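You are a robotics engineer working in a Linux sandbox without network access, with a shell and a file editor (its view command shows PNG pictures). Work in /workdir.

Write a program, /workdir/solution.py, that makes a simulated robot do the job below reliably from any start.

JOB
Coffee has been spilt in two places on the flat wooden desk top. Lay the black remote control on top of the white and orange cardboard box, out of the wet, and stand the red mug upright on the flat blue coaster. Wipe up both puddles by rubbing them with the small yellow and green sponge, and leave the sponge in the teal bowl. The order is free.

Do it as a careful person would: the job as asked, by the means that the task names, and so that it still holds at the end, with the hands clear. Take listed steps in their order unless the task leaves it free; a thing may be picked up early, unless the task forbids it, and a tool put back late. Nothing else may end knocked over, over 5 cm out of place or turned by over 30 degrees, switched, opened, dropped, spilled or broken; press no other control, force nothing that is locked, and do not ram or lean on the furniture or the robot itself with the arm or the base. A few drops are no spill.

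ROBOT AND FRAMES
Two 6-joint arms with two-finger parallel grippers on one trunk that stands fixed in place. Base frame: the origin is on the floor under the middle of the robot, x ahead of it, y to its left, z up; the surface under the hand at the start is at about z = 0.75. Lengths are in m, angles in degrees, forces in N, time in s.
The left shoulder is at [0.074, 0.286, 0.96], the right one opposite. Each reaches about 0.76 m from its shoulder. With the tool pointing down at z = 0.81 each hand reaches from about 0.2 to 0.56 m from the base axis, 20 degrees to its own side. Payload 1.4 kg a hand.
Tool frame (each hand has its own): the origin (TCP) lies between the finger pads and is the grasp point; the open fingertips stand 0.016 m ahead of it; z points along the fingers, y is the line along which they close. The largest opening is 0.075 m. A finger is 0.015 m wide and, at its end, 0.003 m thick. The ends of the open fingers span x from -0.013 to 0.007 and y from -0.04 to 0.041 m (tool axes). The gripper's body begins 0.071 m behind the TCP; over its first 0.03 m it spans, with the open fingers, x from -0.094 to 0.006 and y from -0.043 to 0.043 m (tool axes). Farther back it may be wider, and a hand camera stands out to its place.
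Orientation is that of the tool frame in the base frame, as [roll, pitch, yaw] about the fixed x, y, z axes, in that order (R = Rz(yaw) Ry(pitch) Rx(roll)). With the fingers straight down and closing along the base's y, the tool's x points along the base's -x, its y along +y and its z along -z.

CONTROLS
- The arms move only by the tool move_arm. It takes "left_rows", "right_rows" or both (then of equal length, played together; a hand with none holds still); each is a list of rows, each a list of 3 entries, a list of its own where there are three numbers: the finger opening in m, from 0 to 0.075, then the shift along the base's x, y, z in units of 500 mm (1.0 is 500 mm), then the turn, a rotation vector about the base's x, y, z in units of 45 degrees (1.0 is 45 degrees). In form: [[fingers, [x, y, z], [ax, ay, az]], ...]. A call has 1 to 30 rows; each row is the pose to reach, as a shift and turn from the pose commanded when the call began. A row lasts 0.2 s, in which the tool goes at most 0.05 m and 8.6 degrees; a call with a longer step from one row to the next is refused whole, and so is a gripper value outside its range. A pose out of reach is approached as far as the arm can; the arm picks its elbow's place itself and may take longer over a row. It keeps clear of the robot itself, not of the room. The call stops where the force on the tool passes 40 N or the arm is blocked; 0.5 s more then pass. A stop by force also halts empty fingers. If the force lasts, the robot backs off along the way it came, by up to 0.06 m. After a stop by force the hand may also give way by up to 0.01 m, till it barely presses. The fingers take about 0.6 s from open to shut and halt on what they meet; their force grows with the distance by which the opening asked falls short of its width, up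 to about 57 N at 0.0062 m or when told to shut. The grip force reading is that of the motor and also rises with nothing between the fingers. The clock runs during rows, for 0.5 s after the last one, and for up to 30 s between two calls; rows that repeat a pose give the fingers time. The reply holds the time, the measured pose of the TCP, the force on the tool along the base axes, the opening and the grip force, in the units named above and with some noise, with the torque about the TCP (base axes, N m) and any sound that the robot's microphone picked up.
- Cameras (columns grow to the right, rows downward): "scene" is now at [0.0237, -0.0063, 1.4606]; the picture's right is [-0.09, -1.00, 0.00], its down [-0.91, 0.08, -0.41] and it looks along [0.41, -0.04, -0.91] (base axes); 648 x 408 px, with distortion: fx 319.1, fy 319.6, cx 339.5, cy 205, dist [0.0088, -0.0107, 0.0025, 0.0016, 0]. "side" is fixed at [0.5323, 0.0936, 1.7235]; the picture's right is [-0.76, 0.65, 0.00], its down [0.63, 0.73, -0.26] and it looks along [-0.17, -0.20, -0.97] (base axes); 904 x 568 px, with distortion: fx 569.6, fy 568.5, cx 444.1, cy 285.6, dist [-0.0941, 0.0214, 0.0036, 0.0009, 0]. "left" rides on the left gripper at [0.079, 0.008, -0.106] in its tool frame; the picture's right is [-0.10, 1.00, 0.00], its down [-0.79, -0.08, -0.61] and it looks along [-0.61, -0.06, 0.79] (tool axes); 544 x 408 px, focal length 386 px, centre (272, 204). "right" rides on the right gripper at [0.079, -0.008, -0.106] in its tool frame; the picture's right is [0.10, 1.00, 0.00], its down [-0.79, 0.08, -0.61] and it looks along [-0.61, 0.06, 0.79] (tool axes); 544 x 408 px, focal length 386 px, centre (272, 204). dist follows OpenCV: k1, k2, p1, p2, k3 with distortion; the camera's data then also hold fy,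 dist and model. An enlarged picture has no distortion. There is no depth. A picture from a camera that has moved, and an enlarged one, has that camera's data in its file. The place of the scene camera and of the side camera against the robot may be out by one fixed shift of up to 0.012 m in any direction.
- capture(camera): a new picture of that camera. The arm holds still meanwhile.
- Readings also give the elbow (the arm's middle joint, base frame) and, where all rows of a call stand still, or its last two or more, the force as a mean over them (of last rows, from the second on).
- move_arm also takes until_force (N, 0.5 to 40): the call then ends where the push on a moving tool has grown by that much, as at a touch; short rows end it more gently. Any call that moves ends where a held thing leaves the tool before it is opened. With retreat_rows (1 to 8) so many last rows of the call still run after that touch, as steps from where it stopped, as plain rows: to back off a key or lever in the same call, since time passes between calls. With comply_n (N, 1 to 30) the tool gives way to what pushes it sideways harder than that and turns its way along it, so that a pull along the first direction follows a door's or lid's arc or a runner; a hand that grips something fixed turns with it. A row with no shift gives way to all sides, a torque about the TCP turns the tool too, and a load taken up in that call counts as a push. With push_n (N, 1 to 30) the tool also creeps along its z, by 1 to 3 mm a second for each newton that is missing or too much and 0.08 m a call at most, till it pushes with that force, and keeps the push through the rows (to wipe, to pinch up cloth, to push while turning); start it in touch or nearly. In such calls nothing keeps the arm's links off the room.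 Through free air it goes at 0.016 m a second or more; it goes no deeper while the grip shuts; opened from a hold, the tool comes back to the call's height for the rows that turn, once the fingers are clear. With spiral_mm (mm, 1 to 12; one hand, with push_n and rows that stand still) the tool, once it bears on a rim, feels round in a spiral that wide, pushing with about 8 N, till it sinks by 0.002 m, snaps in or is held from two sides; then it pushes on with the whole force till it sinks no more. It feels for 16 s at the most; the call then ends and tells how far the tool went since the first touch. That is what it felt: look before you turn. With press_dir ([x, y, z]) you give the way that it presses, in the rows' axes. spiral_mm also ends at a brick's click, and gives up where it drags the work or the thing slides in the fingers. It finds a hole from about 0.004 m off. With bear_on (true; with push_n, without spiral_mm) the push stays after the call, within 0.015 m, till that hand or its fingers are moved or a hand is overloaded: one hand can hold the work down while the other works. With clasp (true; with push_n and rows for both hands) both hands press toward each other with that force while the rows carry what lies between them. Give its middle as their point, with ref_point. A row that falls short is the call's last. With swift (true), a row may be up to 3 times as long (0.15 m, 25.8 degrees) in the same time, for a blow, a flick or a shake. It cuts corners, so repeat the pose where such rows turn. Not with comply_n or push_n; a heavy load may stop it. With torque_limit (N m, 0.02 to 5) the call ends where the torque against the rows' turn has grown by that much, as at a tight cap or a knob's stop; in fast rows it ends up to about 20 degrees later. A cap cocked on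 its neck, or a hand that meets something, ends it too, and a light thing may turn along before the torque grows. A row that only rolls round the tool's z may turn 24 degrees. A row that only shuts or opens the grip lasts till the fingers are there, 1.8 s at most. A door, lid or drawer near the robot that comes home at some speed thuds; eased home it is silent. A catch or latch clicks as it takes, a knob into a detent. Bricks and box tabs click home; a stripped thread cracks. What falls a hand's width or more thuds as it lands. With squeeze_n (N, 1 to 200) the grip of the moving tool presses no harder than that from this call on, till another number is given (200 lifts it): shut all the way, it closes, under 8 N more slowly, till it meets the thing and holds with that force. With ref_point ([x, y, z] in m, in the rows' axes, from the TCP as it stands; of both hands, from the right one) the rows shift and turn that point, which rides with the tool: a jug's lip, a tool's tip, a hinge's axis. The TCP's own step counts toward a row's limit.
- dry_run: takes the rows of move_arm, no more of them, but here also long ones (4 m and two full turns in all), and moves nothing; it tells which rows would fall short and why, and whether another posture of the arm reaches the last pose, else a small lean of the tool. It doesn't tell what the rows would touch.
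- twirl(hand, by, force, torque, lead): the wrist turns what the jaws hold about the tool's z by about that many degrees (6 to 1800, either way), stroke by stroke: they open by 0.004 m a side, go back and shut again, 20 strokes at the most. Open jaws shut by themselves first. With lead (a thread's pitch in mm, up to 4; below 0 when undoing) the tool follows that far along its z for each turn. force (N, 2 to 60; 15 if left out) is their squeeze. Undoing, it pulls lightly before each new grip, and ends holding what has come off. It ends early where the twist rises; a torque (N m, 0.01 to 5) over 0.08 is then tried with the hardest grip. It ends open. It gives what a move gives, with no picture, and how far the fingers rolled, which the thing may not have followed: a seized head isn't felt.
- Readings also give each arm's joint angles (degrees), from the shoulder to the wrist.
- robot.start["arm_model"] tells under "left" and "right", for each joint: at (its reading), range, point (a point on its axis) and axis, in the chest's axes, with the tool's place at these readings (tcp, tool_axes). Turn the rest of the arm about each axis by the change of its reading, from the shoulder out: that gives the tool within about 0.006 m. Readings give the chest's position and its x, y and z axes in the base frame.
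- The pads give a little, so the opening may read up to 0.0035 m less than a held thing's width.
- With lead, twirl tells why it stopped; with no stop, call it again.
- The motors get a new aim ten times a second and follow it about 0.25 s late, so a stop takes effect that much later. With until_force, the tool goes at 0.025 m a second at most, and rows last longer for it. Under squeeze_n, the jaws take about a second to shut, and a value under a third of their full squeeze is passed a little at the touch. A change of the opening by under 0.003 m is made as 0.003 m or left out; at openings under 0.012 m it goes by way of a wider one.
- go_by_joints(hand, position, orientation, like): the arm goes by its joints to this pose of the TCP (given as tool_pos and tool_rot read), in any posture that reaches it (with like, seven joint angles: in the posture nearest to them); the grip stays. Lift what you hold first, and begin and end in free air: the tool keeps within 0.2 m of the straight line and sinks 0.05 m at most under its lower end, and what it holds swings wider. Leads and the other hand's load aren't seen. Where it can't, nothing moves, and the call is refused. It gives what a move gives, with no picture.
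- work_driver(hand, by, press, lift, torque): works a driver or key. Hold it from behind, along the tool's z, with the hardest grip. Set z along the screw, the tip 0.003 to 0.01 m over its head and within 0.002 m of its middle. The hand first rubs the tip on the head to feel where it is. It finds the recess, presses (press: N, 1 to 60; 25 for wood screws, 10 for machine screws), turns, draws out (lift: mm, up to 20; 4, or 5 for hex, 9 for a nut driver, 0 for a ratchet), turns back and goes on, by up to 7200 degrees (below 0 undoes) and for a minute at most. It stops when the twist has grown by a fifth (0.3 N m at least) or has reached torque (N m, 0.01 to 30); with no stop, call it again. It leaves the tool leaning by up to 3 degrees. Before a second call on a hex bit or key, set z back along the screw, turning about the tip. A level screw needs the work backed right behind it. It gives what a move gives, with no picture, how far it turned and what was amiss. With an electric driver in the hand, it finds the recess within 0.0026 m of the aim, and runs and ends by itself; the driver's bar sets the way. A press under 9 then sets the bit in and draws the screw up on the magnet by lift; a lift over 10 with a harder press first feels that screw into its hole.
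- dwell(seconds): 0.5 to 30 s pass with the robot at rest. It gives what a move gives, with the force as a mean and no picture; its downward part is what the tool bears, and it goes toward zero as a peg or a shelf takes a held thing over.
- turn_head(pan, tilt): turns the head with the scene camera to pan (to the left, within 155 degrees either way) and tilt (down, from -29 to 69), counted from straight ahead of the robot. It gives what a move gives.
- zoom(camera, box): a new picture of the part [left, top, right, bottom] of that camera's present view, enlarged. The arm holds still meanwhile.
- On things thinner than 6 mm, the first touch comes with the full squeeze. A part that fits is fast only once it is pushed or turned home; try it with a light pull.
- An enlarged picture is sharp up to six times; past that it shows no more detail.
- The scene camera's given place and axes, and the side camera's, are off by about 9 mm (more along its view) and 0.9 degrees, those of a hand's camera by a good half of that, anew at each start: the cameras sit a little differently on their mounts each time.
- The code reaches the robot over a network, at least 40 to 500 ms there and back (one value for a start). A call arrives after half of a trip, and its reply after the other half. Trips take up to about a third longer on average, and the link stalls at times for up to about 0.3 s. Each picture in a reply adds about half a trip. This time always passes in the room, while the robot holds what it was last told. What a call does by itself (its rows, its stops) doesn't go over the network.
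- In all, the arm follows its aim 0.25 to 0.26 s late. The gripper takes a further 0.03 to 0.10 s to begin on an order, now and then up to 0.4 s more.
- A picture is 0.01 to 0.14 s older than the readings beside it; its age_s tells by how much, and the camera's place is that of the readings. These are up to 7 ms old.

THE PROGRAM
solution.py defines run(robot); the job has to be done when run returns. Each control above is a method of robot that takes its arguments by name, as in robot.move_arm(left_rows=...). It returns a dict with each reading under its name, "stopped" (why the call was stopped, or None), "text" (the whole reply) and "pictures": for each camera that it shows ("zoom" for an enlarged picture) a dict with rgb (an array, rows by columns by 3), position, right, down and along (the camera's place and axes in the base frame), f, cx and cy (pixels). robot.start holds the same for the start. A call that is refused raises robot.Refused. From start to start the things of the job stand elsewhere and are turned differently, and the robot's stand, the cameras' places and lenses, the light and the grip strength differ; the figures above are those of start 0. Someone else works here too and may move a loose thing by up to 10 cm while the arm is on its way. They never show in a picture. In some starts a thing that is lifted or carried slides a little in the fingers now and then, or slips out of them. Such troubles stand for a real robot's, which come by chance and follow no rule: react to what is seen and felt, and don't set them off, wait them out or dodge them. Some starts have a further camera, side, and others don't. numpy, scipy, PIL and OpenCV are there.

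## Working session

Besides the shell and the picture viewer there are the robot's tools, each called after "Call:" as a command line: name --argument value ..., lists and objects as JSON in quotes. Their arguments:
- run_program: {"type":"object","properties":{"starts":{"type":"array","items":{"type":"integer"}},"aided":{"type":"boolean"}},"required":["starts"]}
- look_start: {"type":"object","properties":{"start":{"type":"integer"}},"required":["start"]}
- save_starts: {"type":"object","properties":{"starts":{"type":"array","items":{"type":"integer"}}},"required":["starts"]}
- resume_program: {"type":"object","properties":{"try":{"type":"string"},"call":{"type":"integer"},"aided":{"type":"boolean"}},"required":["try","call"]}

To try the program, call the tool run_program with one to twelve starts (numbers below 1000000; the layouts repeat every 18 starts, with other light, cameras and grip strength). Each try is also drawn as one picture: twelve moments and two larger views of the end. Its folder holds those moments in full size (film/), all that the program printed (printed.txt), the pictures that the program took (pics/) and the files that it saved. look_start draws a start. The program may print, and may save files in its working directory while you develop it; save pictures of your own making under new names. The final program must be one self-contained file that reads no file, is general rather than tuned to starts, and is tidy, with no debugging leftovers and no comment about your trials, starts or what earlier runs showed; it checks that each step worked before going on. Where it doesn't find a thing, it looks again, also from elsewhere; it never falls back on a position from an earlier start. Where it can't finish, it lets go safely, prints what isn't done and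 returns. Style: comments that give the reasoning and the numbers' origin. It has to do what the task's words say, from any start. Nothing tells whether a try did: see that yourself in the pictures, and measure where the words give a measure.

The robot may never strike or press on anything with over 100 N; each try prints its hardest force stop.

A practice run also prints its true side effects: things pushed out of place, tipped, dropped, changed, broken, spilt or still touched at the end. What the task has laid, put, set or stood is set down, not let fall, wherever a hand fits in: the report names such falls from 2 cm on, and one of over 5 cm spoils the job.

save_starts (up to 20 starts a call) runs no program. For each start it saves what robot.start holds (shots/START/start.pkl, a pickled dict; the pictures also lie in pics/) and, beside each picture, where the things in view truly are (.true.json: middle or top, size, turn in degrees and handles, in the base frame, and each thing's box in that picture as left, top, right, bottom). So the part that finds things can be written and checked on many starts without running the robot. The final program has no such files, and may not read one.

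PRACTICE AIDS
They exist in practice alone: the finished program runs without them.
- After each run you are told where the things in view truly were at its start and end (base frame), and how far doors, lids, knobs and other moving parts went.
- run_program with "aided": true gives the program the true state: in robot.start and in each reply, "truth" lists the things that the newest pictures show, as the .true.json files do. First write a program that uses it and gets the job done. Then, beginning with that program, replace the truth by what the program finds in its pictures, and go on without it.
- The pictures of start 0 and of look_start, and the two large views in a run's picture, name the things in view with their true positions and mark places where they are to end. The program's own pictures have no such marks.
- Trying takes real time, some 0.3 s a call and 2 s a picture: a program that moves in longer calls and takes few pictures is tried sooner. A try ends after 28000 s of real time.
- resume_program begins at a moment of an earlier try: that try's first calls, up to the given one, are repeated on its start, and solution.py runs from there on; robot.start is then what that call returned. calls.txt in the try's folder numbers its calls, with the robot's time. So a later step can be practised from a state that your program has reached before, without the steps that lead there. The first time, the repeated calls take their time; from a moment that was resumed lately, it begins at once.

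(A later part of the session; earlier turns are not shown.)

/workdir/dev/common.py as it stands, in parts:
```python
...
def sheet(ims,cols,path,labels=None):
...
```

Call:
run_program --starts '[624,625,626,627,628,629]'

```text
start 624: the program ran to its end; ended at 300 s after 182 calls; force stops 0; side effects: none; picture: runs/049_start624/film.png
truly, at the start (base frame, m): remote control middle [0.49, 0.0, 0.76], turned -90.0 degrees; thermal box middle [0.494, 0.156, 0.783], turned -84.0 degrees; mug middle [0.36, 0.131, 0.8], turned 89.0 degrees; printed coaster middle [0.632, 0.126, 0.76], turned -65.0 degrees; sponge middle [0.362, -0.213, 0.766]; food bowl middle [0.507, -0.262, 0.771], turned -162.0 degrees; remote control dimmer key middle [0.485, -0.009, 0.771], slid to -0.0 (shut 0.0, open 0.002); remote control brighter key middle [0.51, 0.009, 0.771], slid to -0.0 (shut 0.0, open 0.002); remote control input key middle [0.535, -0.009, 0.771], slid to -0.0 (shut 0.0, open 0.002); remote control power key middle [0.558, 0.009, 0.771], slid to -0.0 (shut 0.0, open 0.002); black keyboard mute key middle [0.45, 0.372, 0.774], slid to -0.0 (shut 0.0, open 0.004); black keyboard number pad enter key middle [0.469, 0.372, 0.774], slid to -0.0 (shut 0.0, open 0.004); black keyboard number pad dot key middle [0.45, 0.391, 0.774], slid to -0.0 (shut 0.0, open 0.004); black keyboard calc key middle [0.488, 0.373, 0.774], slid to -0.0 (shut 0.0, open 0.004); black keyboard number pad three key middle [0.469, 0.391, 0.774], slid to -0.0 (shut 0.0, open 0.004); black keyboard plus key middle [0.507, 0.373, 0.774], slid to -0.0 (shut 0.0, open 0.004)
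truly, at the end (base frame, m): remote control middle [0.507, 0.163, 0.823], turned -168.0 degrees; thermal box middle [0.494, 0.156, 0.783], turned -84.0 degrees; mug middle [0.638, 0.149, 0.814], turned 83.0 degrees; printed coaster middle [0.632, 0.126, 0.76], turned -65.0 degrees; sponge middle [0.506, -0.262, 0.779]; food bowl middle [0.507, -0.262, 0.771], turned -162.0 degrees; gamepad right stick middle [0.352, 0.498, 0.799], turned to -0.0 degrees (shut -20.0, open 20.0); gamepad left stick middle [0.343, 0.541, 0.799], turned to -0.0 degrees (shut -20.0, open 20.0); gamepad two key middle [0.375, 0.474, 0.79], slid to -0.0 (shut 0.0, open 0.002); gamepad one key middle [0.38, 0.489, 0.79], slid to -0.0 (shut 0.0, open 0.002); gamepad pause key middle [0.374, 0.525, 0.791], slid to -0.0 (shut 0.0, open 0.002); gamepad middle [0.341, 0.519, 0.773], turned -78.0 degrees; gamepad cross key middle [0.36, 0.568, 0.791], slid to -0.0 (shut 0.0, open 0.002); black keyboard down key middle [0.448, 0.448, 0.774], slid to -0.0 (shut 0.0, open 0.004); black keyboard right key middle [0.449, 0.429, 0.774], slid to -0.0 (shut 0.0, open 0.004); black keyboard left key middle [0.448, 0.467, 0.774], slid to -0.0 (shut 0.0, open 0.004)
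truly, parts that move: remote control dimmer key slides from 0 (shut) to 2 (open) mm: -0 at the start, -0 to -0 on the way, -0 at the end; remote control brighter key slides from 0 (shut) to 2 (open) mm: -0 at the start, -0 to -0 on the way, -0 at the end; remote control input key slides from 0 (shut) to 2 (open) mm: -0 at the start, -0 to -0 on the way, -0 at the end; remote control power key slides from 0 (shut) to 2 (open) mm: -0 at the start, -0 to -0 on the way, -0 at the end; black keyboard mute key slides from 0 (shut) to 4 (open) mm: -0 at the start, -0 to -0 on the way, -0 at the end; black keyboard number pad enter key slides from 0 (shut) to 4 (open) mm: -0 at the start, -0 to -0 on the way, -0 at the end; black keyboard number pad dot key slides from 0 (shut) to 4 (open) mm: -0 at the start, -0 to -0 on the way, -0 at the end; black keyboard calc key slides from 0 (shut) to 4 (open) mm: -0 at the start, -0 to -0 on the way, -0 at the end
All is done.

start 625: the program ran to its end; ended at 261 s after 189 calls; force stops 0; side effects: none; picture: runs/049_start625/film.png
truly, at the start (base frame, m): remote control middle [0.54, 0.0, 0.76], turned -90.0 degrees; thermal box middle [0.532, 0.147, 0.783], turned -80.0 degrees; mug middle [0.399, 0.077, 0.8], turned -90.0 degrees; printed coaster middle [0.683, 0.121, 0.76], turned -64.0 degrees; sponge middle [0.39, -0.203, 0.766]; food bowl middle [0.56, -0.266, 0.771], turned -77.0 degrees; remote control dimmer key middle [0.535, -0.009, 0.771], slid to -0.0 (shut 0.0, open 0.002); remote control brighter key middle [0.56, 0.009, 0.771], slid to -0.0 (shut 0.0, open 0.002); remote control input key middle [0.585, -0.009, 0.771], slid to -0.0 (shut 0.0, open 0.002); remote control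 power key middle [0.608, 0.009, 0.771], slid to -0.0 (shut 0.0, open 0.002); black keyboard mute key middle [0.5, 0.372, 0.774], slid to -0.0 (shut 0.0, open 0.004)
truly, at the end (base frame, m): remote control middle [0.542, 0.164, 0.823], turned -148.0 degrees; thermal box middle [0.532, 0.147, 0.783], turned -80.0 degrees; mug middle [0.678, 0.108, 0.814], turned -101.0 degrees; printed coaster middle [0.683, 0.121, 0.76], turned -64.0 degrees; sponge middle [0.564, -0.266, 0.776]; food bowl middle [0.563, -0.266, 0.771], turned -77.0 degrees; gamepad right stick middle [0.402, 0.498, 0.799], turned to -0.0 degrees (shut -20.0, open 20.0); gamepad left stick middle [0.393, 0.541, 0.799], turned to -0.0 degrees (shut -20.0, open 20.0); gamepad two key middle [0.425, 0.474, 0.79], slid to -0.0 (shut 0.0, open 0.002); gamepad middle [0.391, 0.519, 0.773], turned -78.0 degrees; gamepad pause key middle [0.424, 0.525, 0.791], slid to -0.0 (shut 0.0, open 0.002); gamepad cross key middle [0.41, 0.568, 0.791], slid to -0.0 (shut 0.0, open 0.002); black keyboard down key middle [0.498, 0.448, 0.774], slid to -0.0 (shut 0.0, open 0.004); black keyboard left key middle [0.498, 0.467, 0.774], slid to -0.0 (shut 0.0, open 0.004); black keyboard right key middle [0.499, 0.429, 0.774], slid to -0.0 (shut 0.0, open 0.004); black keyboard right ctrl key middle [0.497, 0.486, 0.774], slid to -0.0 (shut 0.0, open 0.004)
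truly, parts that move: remote control dimmer key slides from 0 (shut) to 2 (open) mm: -0 at the start, -0 to -0 on the way, -0 at the end; remote control brighter key slides from 0 (shut) to 2 (open) mm: -0 at the start, -0 to -0 on the way, -0 at the end; remote control input key slides from 0 (shut) to 2 (open) mm: -0 at the start, -0 to -0 on the way, -0 at the end; remote control power key slides from 0 (shut) to 2 (open) mm: -0 at the start, -0 to -0 on the way, -0 at the end; black keyboard mute key slides from 0 (shut) to 4 (open) mm: -0 at the start, -0 to -0 on the way, -0 at the end; gamepad right stick turns from -20 (shut) to 20 (open) degrees: 0 at the start, 0 to 0 on the way, -0 at the end; gamepad left stick turns from -20 (shut) to 20 (open) degrees: 0 at the start, 0 to 0 on the way, -0 at the end; gamepad pause key slides from 0 (shut) to 2 (open) mm: -0 at the start, -0 to -0 on the way, -0 at the end
All is done.

start 626: the program ran to its end; ended at 250 s after 199 calls; force stops 0; side effects: none; picture: runs/049_start626/film.png
truly, at the start (base frame, m): remote control middle [0.444, -0.056, 0.76], turned 91.0 degrees; thermal box middle [0.436, 0.194, 0.783], turned -91.0 degrees; mug middle [0.315, 0.145, 0.8], turned 77.0 degrees; printed coaster middle [0.569, 0.144, 0.76], turned 6.0 degrees; sponge middle [0.308, -0.219, 0.766]; food bowl middle [0.527, -0.308, 0.771], turned 105.0 degrees; remote control power key middle [0.376, -0.066, 0.771], slid to -0.0 (shut 0.0, open 0.002); remote control input key middle [0.399, -0.048, 0.771], slid to -0.0 (shut 0.0, open 0.002); remote control brighter key middle [0.424, -0.065, 0.771], slid to -0.0 (shut 0.0, open 0.002); remote control dimmer key middle [0.449,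 -0.047, 0.771], slid to -0.0 (shut 0.0, open 0.002); black keyboard mute key middle [0.4, 0.322, 0.774], slid to -0.0 (shut 0.0, open 0.004); black keyboard number pad enter key middle [0.419, 0.322, 0.774], slid to -0.0 (shut 0.0, open 0.004); black keyboard calc key middle [0.438, 0.323, 0.774], slid to -0.0 (shut 0.0, open 0.004); black keyboard number pad dot key middle [0.4, 0.341, 0.774], slid to -0.0 (shut 0.0, open 0.004); black keyboard number pad three key middle [0.419, 0.341, 0.774], slid to -0.0 (shut 0.0, open 0.004); black keyboard plus key middle [0.457, 0.323, 0.774], slid to -0.0 (shut 0.0, open 0.004)
truly, at the end (base frame, m): remote control middle [0.437, 0.185, 0.823], turned 170.0 degrees; thermal box middle [0.436, 0.194, 0.783], turned -91.0 degrees; mug middle [0.552, 0.134, 0.814], turned -135.0 degrees; printed coaster middle [0.569, 0.144, 0.76], turned 6.0 degrees; sponge middle [0.529, -0.309, 0.775]; food bowl middle [0.529, -0.308, 0.771], turned 105.0 degrees; gamepad right stick middle [0.302, 0.448, 0.799], turned to -0.0 degrees (shut -20.0, open 20.0); gamepad left stick middle [0.293, 0.491, 0.799], turned to -0.0 degrees (shut -20.0, open 20.0); gamepad pause key middle [0.324, 0.475, 0.791], slid to -0.0 (shut 0.0, open 0.002); gamepad middle [0.291, 0.469, 0.773], turned -78.0 degrees; gamepad cross key middle [0.31, 0.518, 0.791], slid to -0.0 (shut 0.0, open 0.002); black keyboard right ctrl key middle [0.397, 0.436, 0.774], slid to -0.0 (shut 0.0, open 0.004); black keyboard left key middle [0.398, 0.417, 0.774], slid to -0.0 (shut 0.0, open 0.004); black keyboard fn key middle [0.397, 0.455, 0.774], slid to -0.0 (shut 0.0, open 0.004); black keyboard down key middle [0.398, 0.398, 0.774], slid to -0.0 (shut 0.0, open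 0.004); black keyboard right alt key middle [0.396, 0.474, 0.774], slid to -0.0 (shut 0.0, open 0.004)
truly, parts that move: remote control power key slides from 0 (shut) to 2 (open) mm: -0 at the start, -0 to -0 on the way, -0 at the end; remote control input key slides from 0 (shut) to 2 (open) mm: -0 at the start, -0 to -0 on the way, -0 at the end; remote control brighter key slides from 0 (shut) to 2 (open) mm: -0 at the start, -0 to -0 on the way, -0 at the end; remote control dimmer key slides from 0 (shut) to 2 (open) mm: -0 at the start, -0 to -0 on the way, -0 at the end; black keyboard mute key slides from 0 (shut) to 4 (open) mm: -0 at the start, -0 to -0 on the way, -0 at the end; black keyboard number pad enter key slides from 0 (shut) to 4 (open) mm: -0 at the start, -0 to -0 on the way, -0 at the end; black keyboard calc key slides from 0 (shut) to 4 (open) mm: -0 at the start, -0 to -0 on the way, -0 at the end; black keyboard number pad dot key slides from 0 (shut) to 4 (open) mm: -0 at the start, -0 to -0 on the way, -0 at the end
All is done.

start 627: the program ran to its end; ended at 268 s after 212 calls; force stops 0; side effects: none; picture: runs/049_start627/film.png
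truly, at the start (base frame, m): remote control middle [0.54, 0.0, 0.76], turned -90.0 degrees; thermal box middle [0.507, 0.169, 0.783], turned -89.0 degrees; mug middle [0.39, 0.123, 0.8], turned 97.0 degrees; printed coaster middle [0.673, 0.18, 0.76], turned -141.0 degrees; sponge middle [0.39, -0.16, 0.766]; food bowl middle [0.504, -0.291, 0.771], turned 1.0 degrees; remote control dimmer key middle [0.535, -0.009, 0.771], slid to -0.0 (shut 0.0, open 0.002); remote control brighter key middle [0.56, 0.009, 0.771], slid to -0.0 (shut 0.0, open 0.002); remote control input key middle [0.585, -0.009, 0.771], slid to -0.0 (shut 0.0, open 0.002); remote control power key middle [0.608, 0.009, 0.771], slid to -0.0 (shut 0.0, open 0.002); black keyboard mute key middle [0.5, 0.372, 0.774], slid to -0.0 (shut 0.0, open 0.004); black keyboard number pad dot key middle [0.5, 0.391, 0.774], slid to -0.0 (shut 0.0, open 0.004)
truly, at the end (base frame, m): remote control middle [0.533, 0.162, 0.823], turned -29.0 degrees; thermal box middle [0.507, 0.169, 0.783], turned -89.0 degrees; mug middle [0.654, 0.187, 0.814], turned 163.0 degrees; printed coaster middle [0.673, 0.18, 0.76], turned -141.0 degrees; sponge middle [0.504, -0.291, 0.775]; food bowl middle [0.504, -0.291, 0.771], turned 1.0 degrees; gamepad right stick middle [0.402, 0.498, 0.799], turned to -0.0 degrees (shut -20.0, open 20.0); gamepad left stick middle [0.393, 0.541, 0.799], turned to -0.0 degrees (shut -20.0, open 20.0); gamepad two key middle [0.425, 0.474, 0.79], slid to -0.0 (shut 0.0, open 0.002); gamepad one key middle [0.43, 0.489, 0.79], slid to -0.0 (shut 0.0, open 0.002); gamepad middle [0.391, 0.519, 0.773], turned -78.0 degrees; gamepad pause key middle [0.424, 0.525, 0.791], slid to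 -0.0 (shut 0.0, open 0.002); gamepad cross key middle [0.41, 0.568, 0.791], slid to -0.0 (shut 0.0, open 0.002); black keyboard right key middle [0.499, 0.429, 0.774], slid to -0.0 (shut 0.0, open 0.004); black keyboard down key middle [0.498, 0.448, 0.774], slid to -0.0 (shut 0.0, open 0.004); black keyboard number pad zero key middle [0.499, 0.41, 0.774], slid to -0.0 (shut 0.0, open 0.004)
truly, parts that move: remote control dimmer key slides from 0 (shut) to 2 (open) mm: -0 at the start, -0 to -0 on the way, -0 at the end; remote control brighter key slides from 0 (shut) to 2 (open) mm: -0 at the start, -0 to -0 on the way, -0 at the end; remote control input key slides from 0 (shut) to 2 (open) mm: -0 at the start, -0 to -0 on the way, -0 at the end; remote control power key slides from 0 (shut) to 2 (open) mm: -0 at the start, -0 to -0 on the way, -0 at the end; black keyboard mute key slides from 0 (shut) to 4 (open) mm: -0 at the start, -0 to -0 on the way, -0 at the end; black keyboard number pad dot key slides from 0 (shut) to 4 (open) mm: -0 at the start, -0 to -0 on the way, -0 at the end; gamepad right stick turns from -20 (shut) to 20 (open) degrees: 0 at the start, 0 to 0 on the way, -0 at the end; gamepad left stick turns from -20 (shut) to 20 (open) degrees: 0 at the start, 0 to 0 on the way, -0 at the end
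All is done.

start 628: the program ran to its end; ended at 244 s after 205 calls; force stops 0; side effects: none; picture: runs/049_start628/film.png
truly, at the start (base frame, m): remote control middle [0.54, 0.05, 0.76], turned -90.0 degrees; thermal box middle [0.5, 0.289, 0.783], turned -139.0 degrees; mug middle [0.471, 0.139, 0.8], turned 3.0 degrees; printed coaster middle [0.691, 0.217, 0.76], turned -52.0 degrees; sponge middle [0.398, -0.099, 0.766]; food bowl middle [0.449, -0.271, 0.771], turned 84.0 degrees; remote control dimmer key middle [0.535, 0.041, 0.771], slid to -0.0 (shut 0.0, open 0.002); remote control brighter key middle [0.56, 0.059, 0.771], slid to -0.0 (shut 0.0, open 0.002); remote control input key middle [0.585, 0.041, 0.771], slid to -0.0 (shut 0.0, open 0.002); remote control power key middle [0.608, 0.059, 0.771], slid to -0.0 (shut 0.0, open 0.002); black keyboard mute key middle [0.5, 0.422, 0.774], slid to -0.0 (shut 0.0, open 0.004); black keyboard number pad enter key middle [0.519, 0.422, 0.774], slid to -0.0 (shut 0.0, open 0.004); black keyboard number pad dot key middle [0.5, 0.441, 0.774], slid to -0.0 (shut 0.0, open 0.004); black keyboard calc key middle [0.538, 0.423, 0.774], slid to -0.0 (shut 0.0, open 0.004); black keyboard number pad three key middle [0.519, 0.441, 0.774], slid to -0.0 (shut 0.0, open 0.004); black keyboard number pad zero key middle [0.499, 0.46, 0.774], slid to -0.0 (shut 0.0, open 0.004)
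truly, at the end (base frame, m): remote control middle [0.496, 0.284, 0.823], turned -49.0 degrees; thermal box middle [0.5, 0.289, 0.783], turned -139.0 degrees; mug middle [0.708, 0.209, 0.814], turned -17.0 degrees; printed coaster middle [0.691, 0.217, 0.76], turned -52.0 degrees; sponge middle [0.455, -0.273, 0.779]; food bowl middle [0.454, -0.271, 0.771], turned 84.0 degrees; gamepad right stick middle [0.402, 0.548, 0.799], turned to -0.0 degrees (shut -20.0, open 20.0); gamepad two key middle [0.425, 0.524, 0.79], slid to -0.0 (shut 0.0, open 0.002); gamepad left stick middle [0.393, 0.591, 0.799], turned to -0.0 degrees (shut -20.0, open 20.0); gamepad one key middle [0.43, 0.539, 0.79], slid to -0.0 (shut 0.0, open 0.002); gamepad middle [0.391, 0.569, 0.773], turned -78.0 degrees; gamepad pause key middle [0.424, 0.575, 0.791], slid to -0.0 (shut 0.0, open 0.002); gamepad cross key middle [0.41, 0.618, 0.791], slid to -0.0 (shut 0.0, open 0.002); remote control brighter key middle [0.506, 0.304, 0.834], slid to -0.0 (shut 0.0, open 0.002); black keyboard number pad dot key middle [0.5, 0.441, 0.774], slid to -0.0 (shut 0.0, open 0.004); black keyboard mute key middle [0.5, 0.422, 0.774], slid to -0.0 (shut 0.0, open 0.004)
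truly, parts that move: remote control dimmer key slides from 0 (shut) to 2 (open) mm: -0 at the start, -0 to -0 on the way, -0 at the end; remote control brighter key slides from 0 (shut) to 2 (open) mm: -0 at the start, -0 to -0 on the way, -0 at the end; remote control input key slides from 0 (shut) to 2 (open) mm: -0 at the start, -0 to -0 on the way, -0 at the end; remote control power key slides from 0 (shut) to 2 (open) mm: -0 at the start, -0 to -0 on the way, -0 at the end; black keyboard mute key slides from 0 (shut) to 4 (open) mm: -0 at the start, -0 to -0 on the way, -0 at the end; black keyboard number pad enter key slides from 0 (shut) to 4 (open) mm: -0 at the start, -0 to -0 on the way, -0 at the end; black keyboard number pad dot key slides from 0 (shut) to 4 (open) mm: -0 at the start, -0 to -0 on the way, -0 at the end; black keyboard calc key slides from 0 (shut) to 4 (open) mm: -0 at the start, -0 to -0 on the way, -0 at the end
All is done.

start 629: the program ran to its end; ended at 263 s after 205 calls; force stops 0; side effects: none; picture: runs/049_start629/film.png
truly, at the start (base frame, m): remote control middle [0.49, -0.05, 0.76], turned -90.0 degrees; thermal box middle [0.441, 0.185, 0.783], turned -148.0 degrees; mug middle [0.349, 0.027, 0.8], turned -90.0 degrees; printed coaster middle [0.65, 0.048, 0.76], turned -103.0 degrees; sponge middle [0.344, -0.279, 0.766]; food bowl middle [0.493, -0.31, 0.771], turned 98.0 degrees; remote control dimmer key middle [0.485, -0.059, 0.771], slid to -0.0 (shut 0.0, open 0.002); remote control brighter key middle [0.51, -0.041, 0.771], slid to -0.0 (shut 0.0, open 0.002); remote control input key middle [0.535, -0.059, 0.771], slid to -0.0 (shut 0.0, open 0.002); remote control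 power key middle [0.558, -0.041, 0.771], slid to -0.0 (shut 0.0, open 0.002); black keyboard mute key middle [0.45, 0.322, 0.774], slid to -0.0 (shut 0.0, open 0.004); black keyboard number pad enter key middle [0.469, 0.322, 0.774], slid to -0.0 (shut 0.0, open 0.004); black keyboard number pad dot key middle [0.45, 0.341, 0.774], slid to -0.0 (shut 0.0, open 0.004); black keyboard calc key middle [0.488, 0.323, 0.774], slid to -0.0 (shut 0.0, open 0.004); black keyboard number pad three key middle [0.469, 0.341, 0.774], slid to -0.0 (shut 0.0, open 0.004); lower boom arm middle [0.65, -0.456, 1.029], turned to -0.0 degrees (shut -25.0, open 20.0)
truly, at the end (base frame, m): remote control middle [0.444, 0.178, 0.823], turned -57.0 degrees; thermal box middle [0.441, 0.185, 0.783], turned -148.0 degrees; mug middle [0.664, 0.042, 0.814], turned -22.0 degrees; printed coaster middle [0.651, 0.048, 0.76], turned -103.0 degrees; sponge middle [0.493, -0.31, 0.775]; food bowl middle [0.493, -0.31, 0.771], turned 98.0 degrees; gamepad right stick middle [0.352, 0.448, 0.799], turned to -0.0 degrees (shut -20.0, open 20.0); gamepad left stick middle [0.343, 0.491, 0.799], turned to -0.0 degrees (shut -20.0, open 20.0); gamepad two key middle [0.375, 0.424, 0.79], slid to -0.0 (shut 0.0, open 0.002); gamepad pause key middle [0.374, 0.475, 0.791], slid to -0.0 (shut 0.0, open 0.002); gamepad one key middle [0.38, 0.439, 0.79], slid to -0.0 (shut 0.0, open 0.002); gamepad middle [0.341, 0.469, 0.773], turned -78.0 degrees; gamepad cross key middle [0.36, 0.518, 0.791], slid to -0.0 (shut 0.0, open 0.002); black keyboard right ctrl key middle [0.447, 0.436, 0.774], slid to -0.0 (shut 0.0, open 0.004); black keyboard fn key middle [0.447, 0.455, 0.774], slid to -0.0 (shut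 0.0, open 0.004); black keyboard left key middle [0.448, 0.417, 0.774], slid to -0.0 (shut 0.0, open 0.004)
truly, parts that move: remote control dimmer key slides from 0 (shut) to 2 (open) mm: -0 at the start, -0 to -0 on the way, -0 at the end; remote control brighter key slides from 0 (shut) to 2 (open) mm: -0 at the start, -0 to -0 on the way, -0 at the end; remote control input key slides from 0 (shut) to 2 (open) mm: -0 at the start, -0 to -0 on the way, -0 at the end; remote control power key slides from 0 (shut) to 2 (open) mm: -0 at the start, -0 to -0 on the way, -0 at the end; black keyboard mute key slides from 0 (shut) to 4 (open) mm: -0 at the start, -0 to -0 on the way, -0 at the end; black keyboard number pad enter key slides from 0 (shut) to 4 (open) mm: -0 at the start, -0 to -0 on the way, -0 at the end; black keyboard number pad dot key slides from 0 (shut) to 4 (open) mm: -0 at the start, -0 to -0 on the way, -0 at the end; black keyboard calc key slides from 0 (shut) to 4 (open) mm: -0 at the start, -0 to -0 on the way, -0 at the end
All is done.
```

```bash
cd /workdir/dev; python3 - <<'E'
from common import *
ims=[];labs=[]
def add(f,l):
    im=cv2.imread(f)[...,::-1]; ims.append(cv2.resize((255*(im/255.)**.75).astype(np.uint8),(400,252),interpolation=cv2.INTER_AREA)); labs.append(l)
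for s in range(624,630): add(sorted(glob.glob(f'/workdir/runs/049_start{s}/pics/*_zoom.png'))[-1],f'{s} end')
for s in (614,621): add(sorted(glob.glob(f'/workdir/runs/048_start{s}/pics/*_zoom.png'))[-1],f'{s} end')
for n in('011_zoom','017_left','029_zoom','035_left'): add(f'/workdir/runs/048_start615/pics/{n}.png','615 '+n)
for n in('056_zoom','062_left','077_zoom','129_zoom'): add(f'/workdir/runs/048_start622/pics/{n}.png','622 '+n)
for s in (612,617):
    for n in('011_zoom',): add(f'/workdir/runs/048_start{s}/pics/{n}.png',f'{s} {n}')
    add(sorted(glob.glob(f'/workdir/runs/048_start{s}/pics/*_zoom.png'))[3],f'{s} after alarm')
sheet(ims,4,'a.png',labs)
E
cd /workdir; cmp solution.py runs/049_start629/solution.py && cmp solution.py runs/048_start612/solution.py && echo same; awk 'length>120' solution.py | wc -l; grep -nE "open\(|pickle|truth|\.load\(|imwrite|start [0-9]|trial|debug" solution.py; grep -n "print(" solution.py
```

```text
same
0
1422:                print(f"While clearing the {arm.side} hand away: {setback}.")
1495:                print(f"While looking round: {setback}.")
1549:                print(f"While {words}: {setback}.")
1560:    print("Not done: " + "; ".join(left) + "." if left else "All is done.")
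```

View /workdir/dev/a.png

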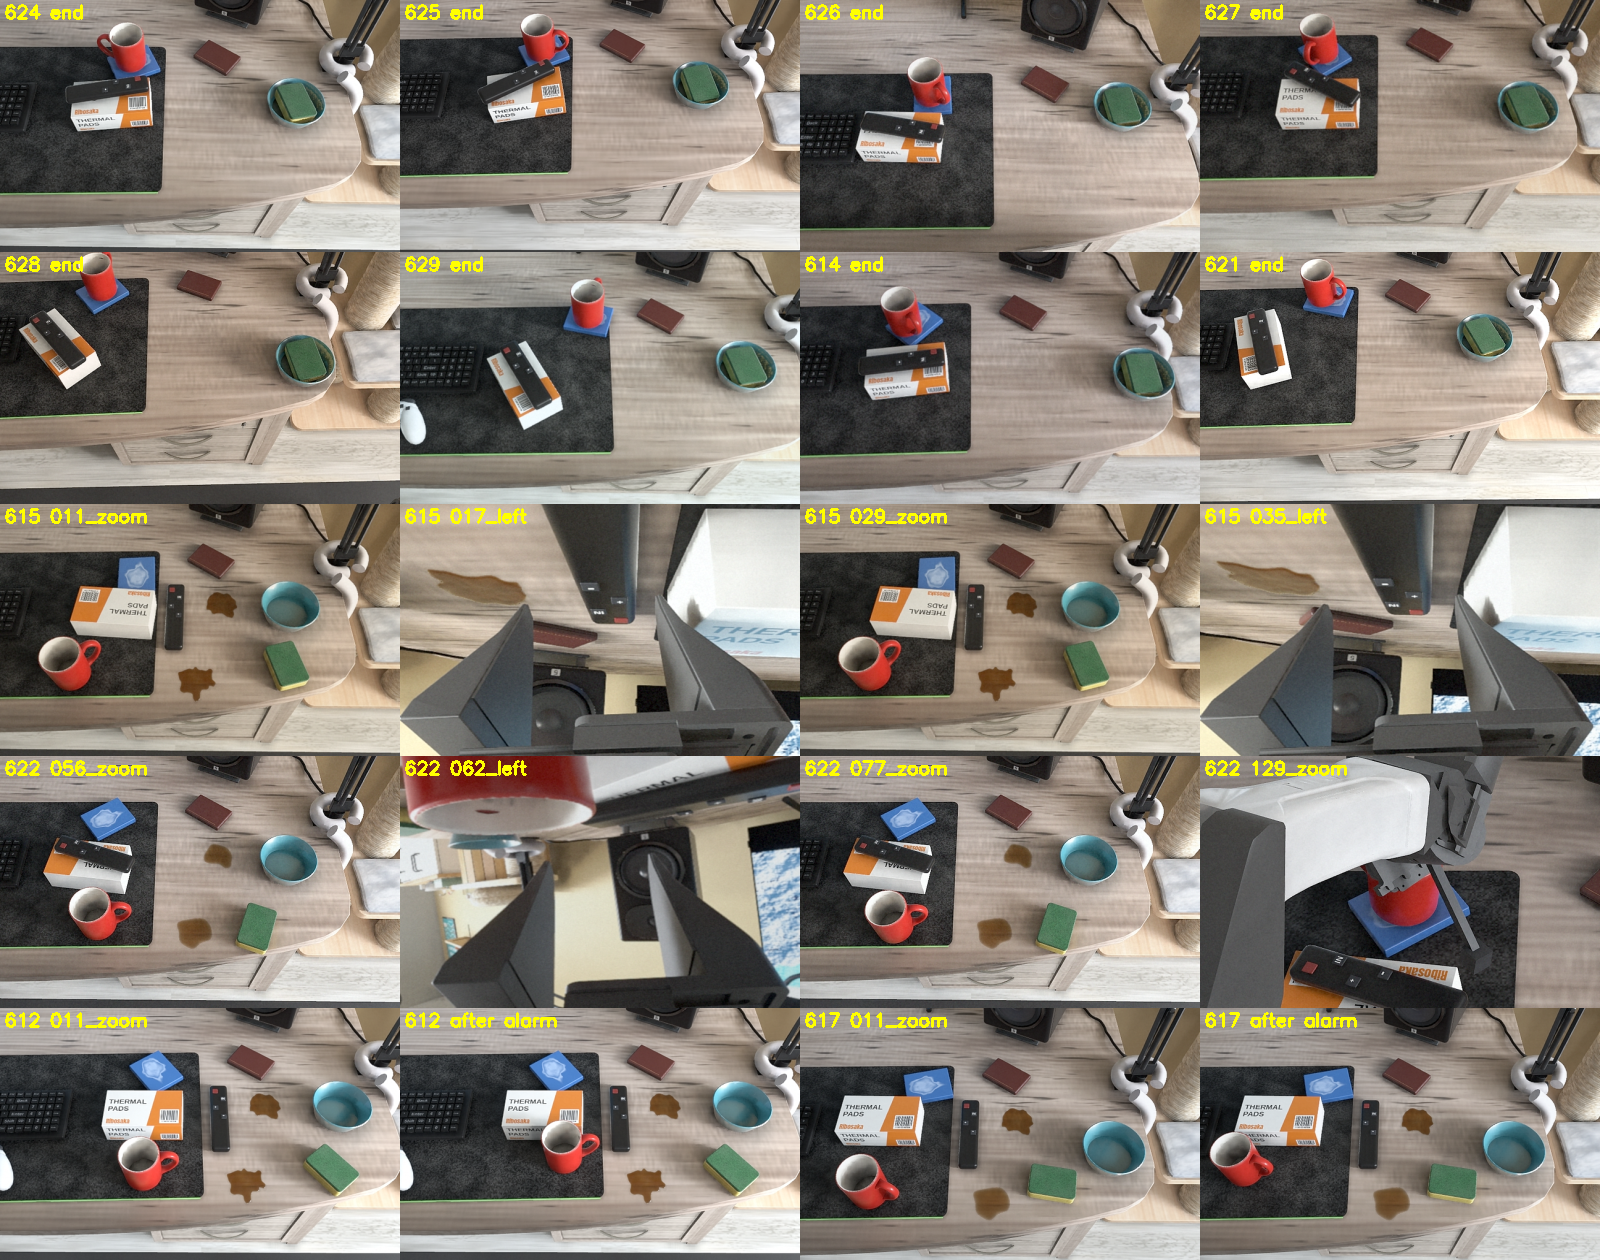

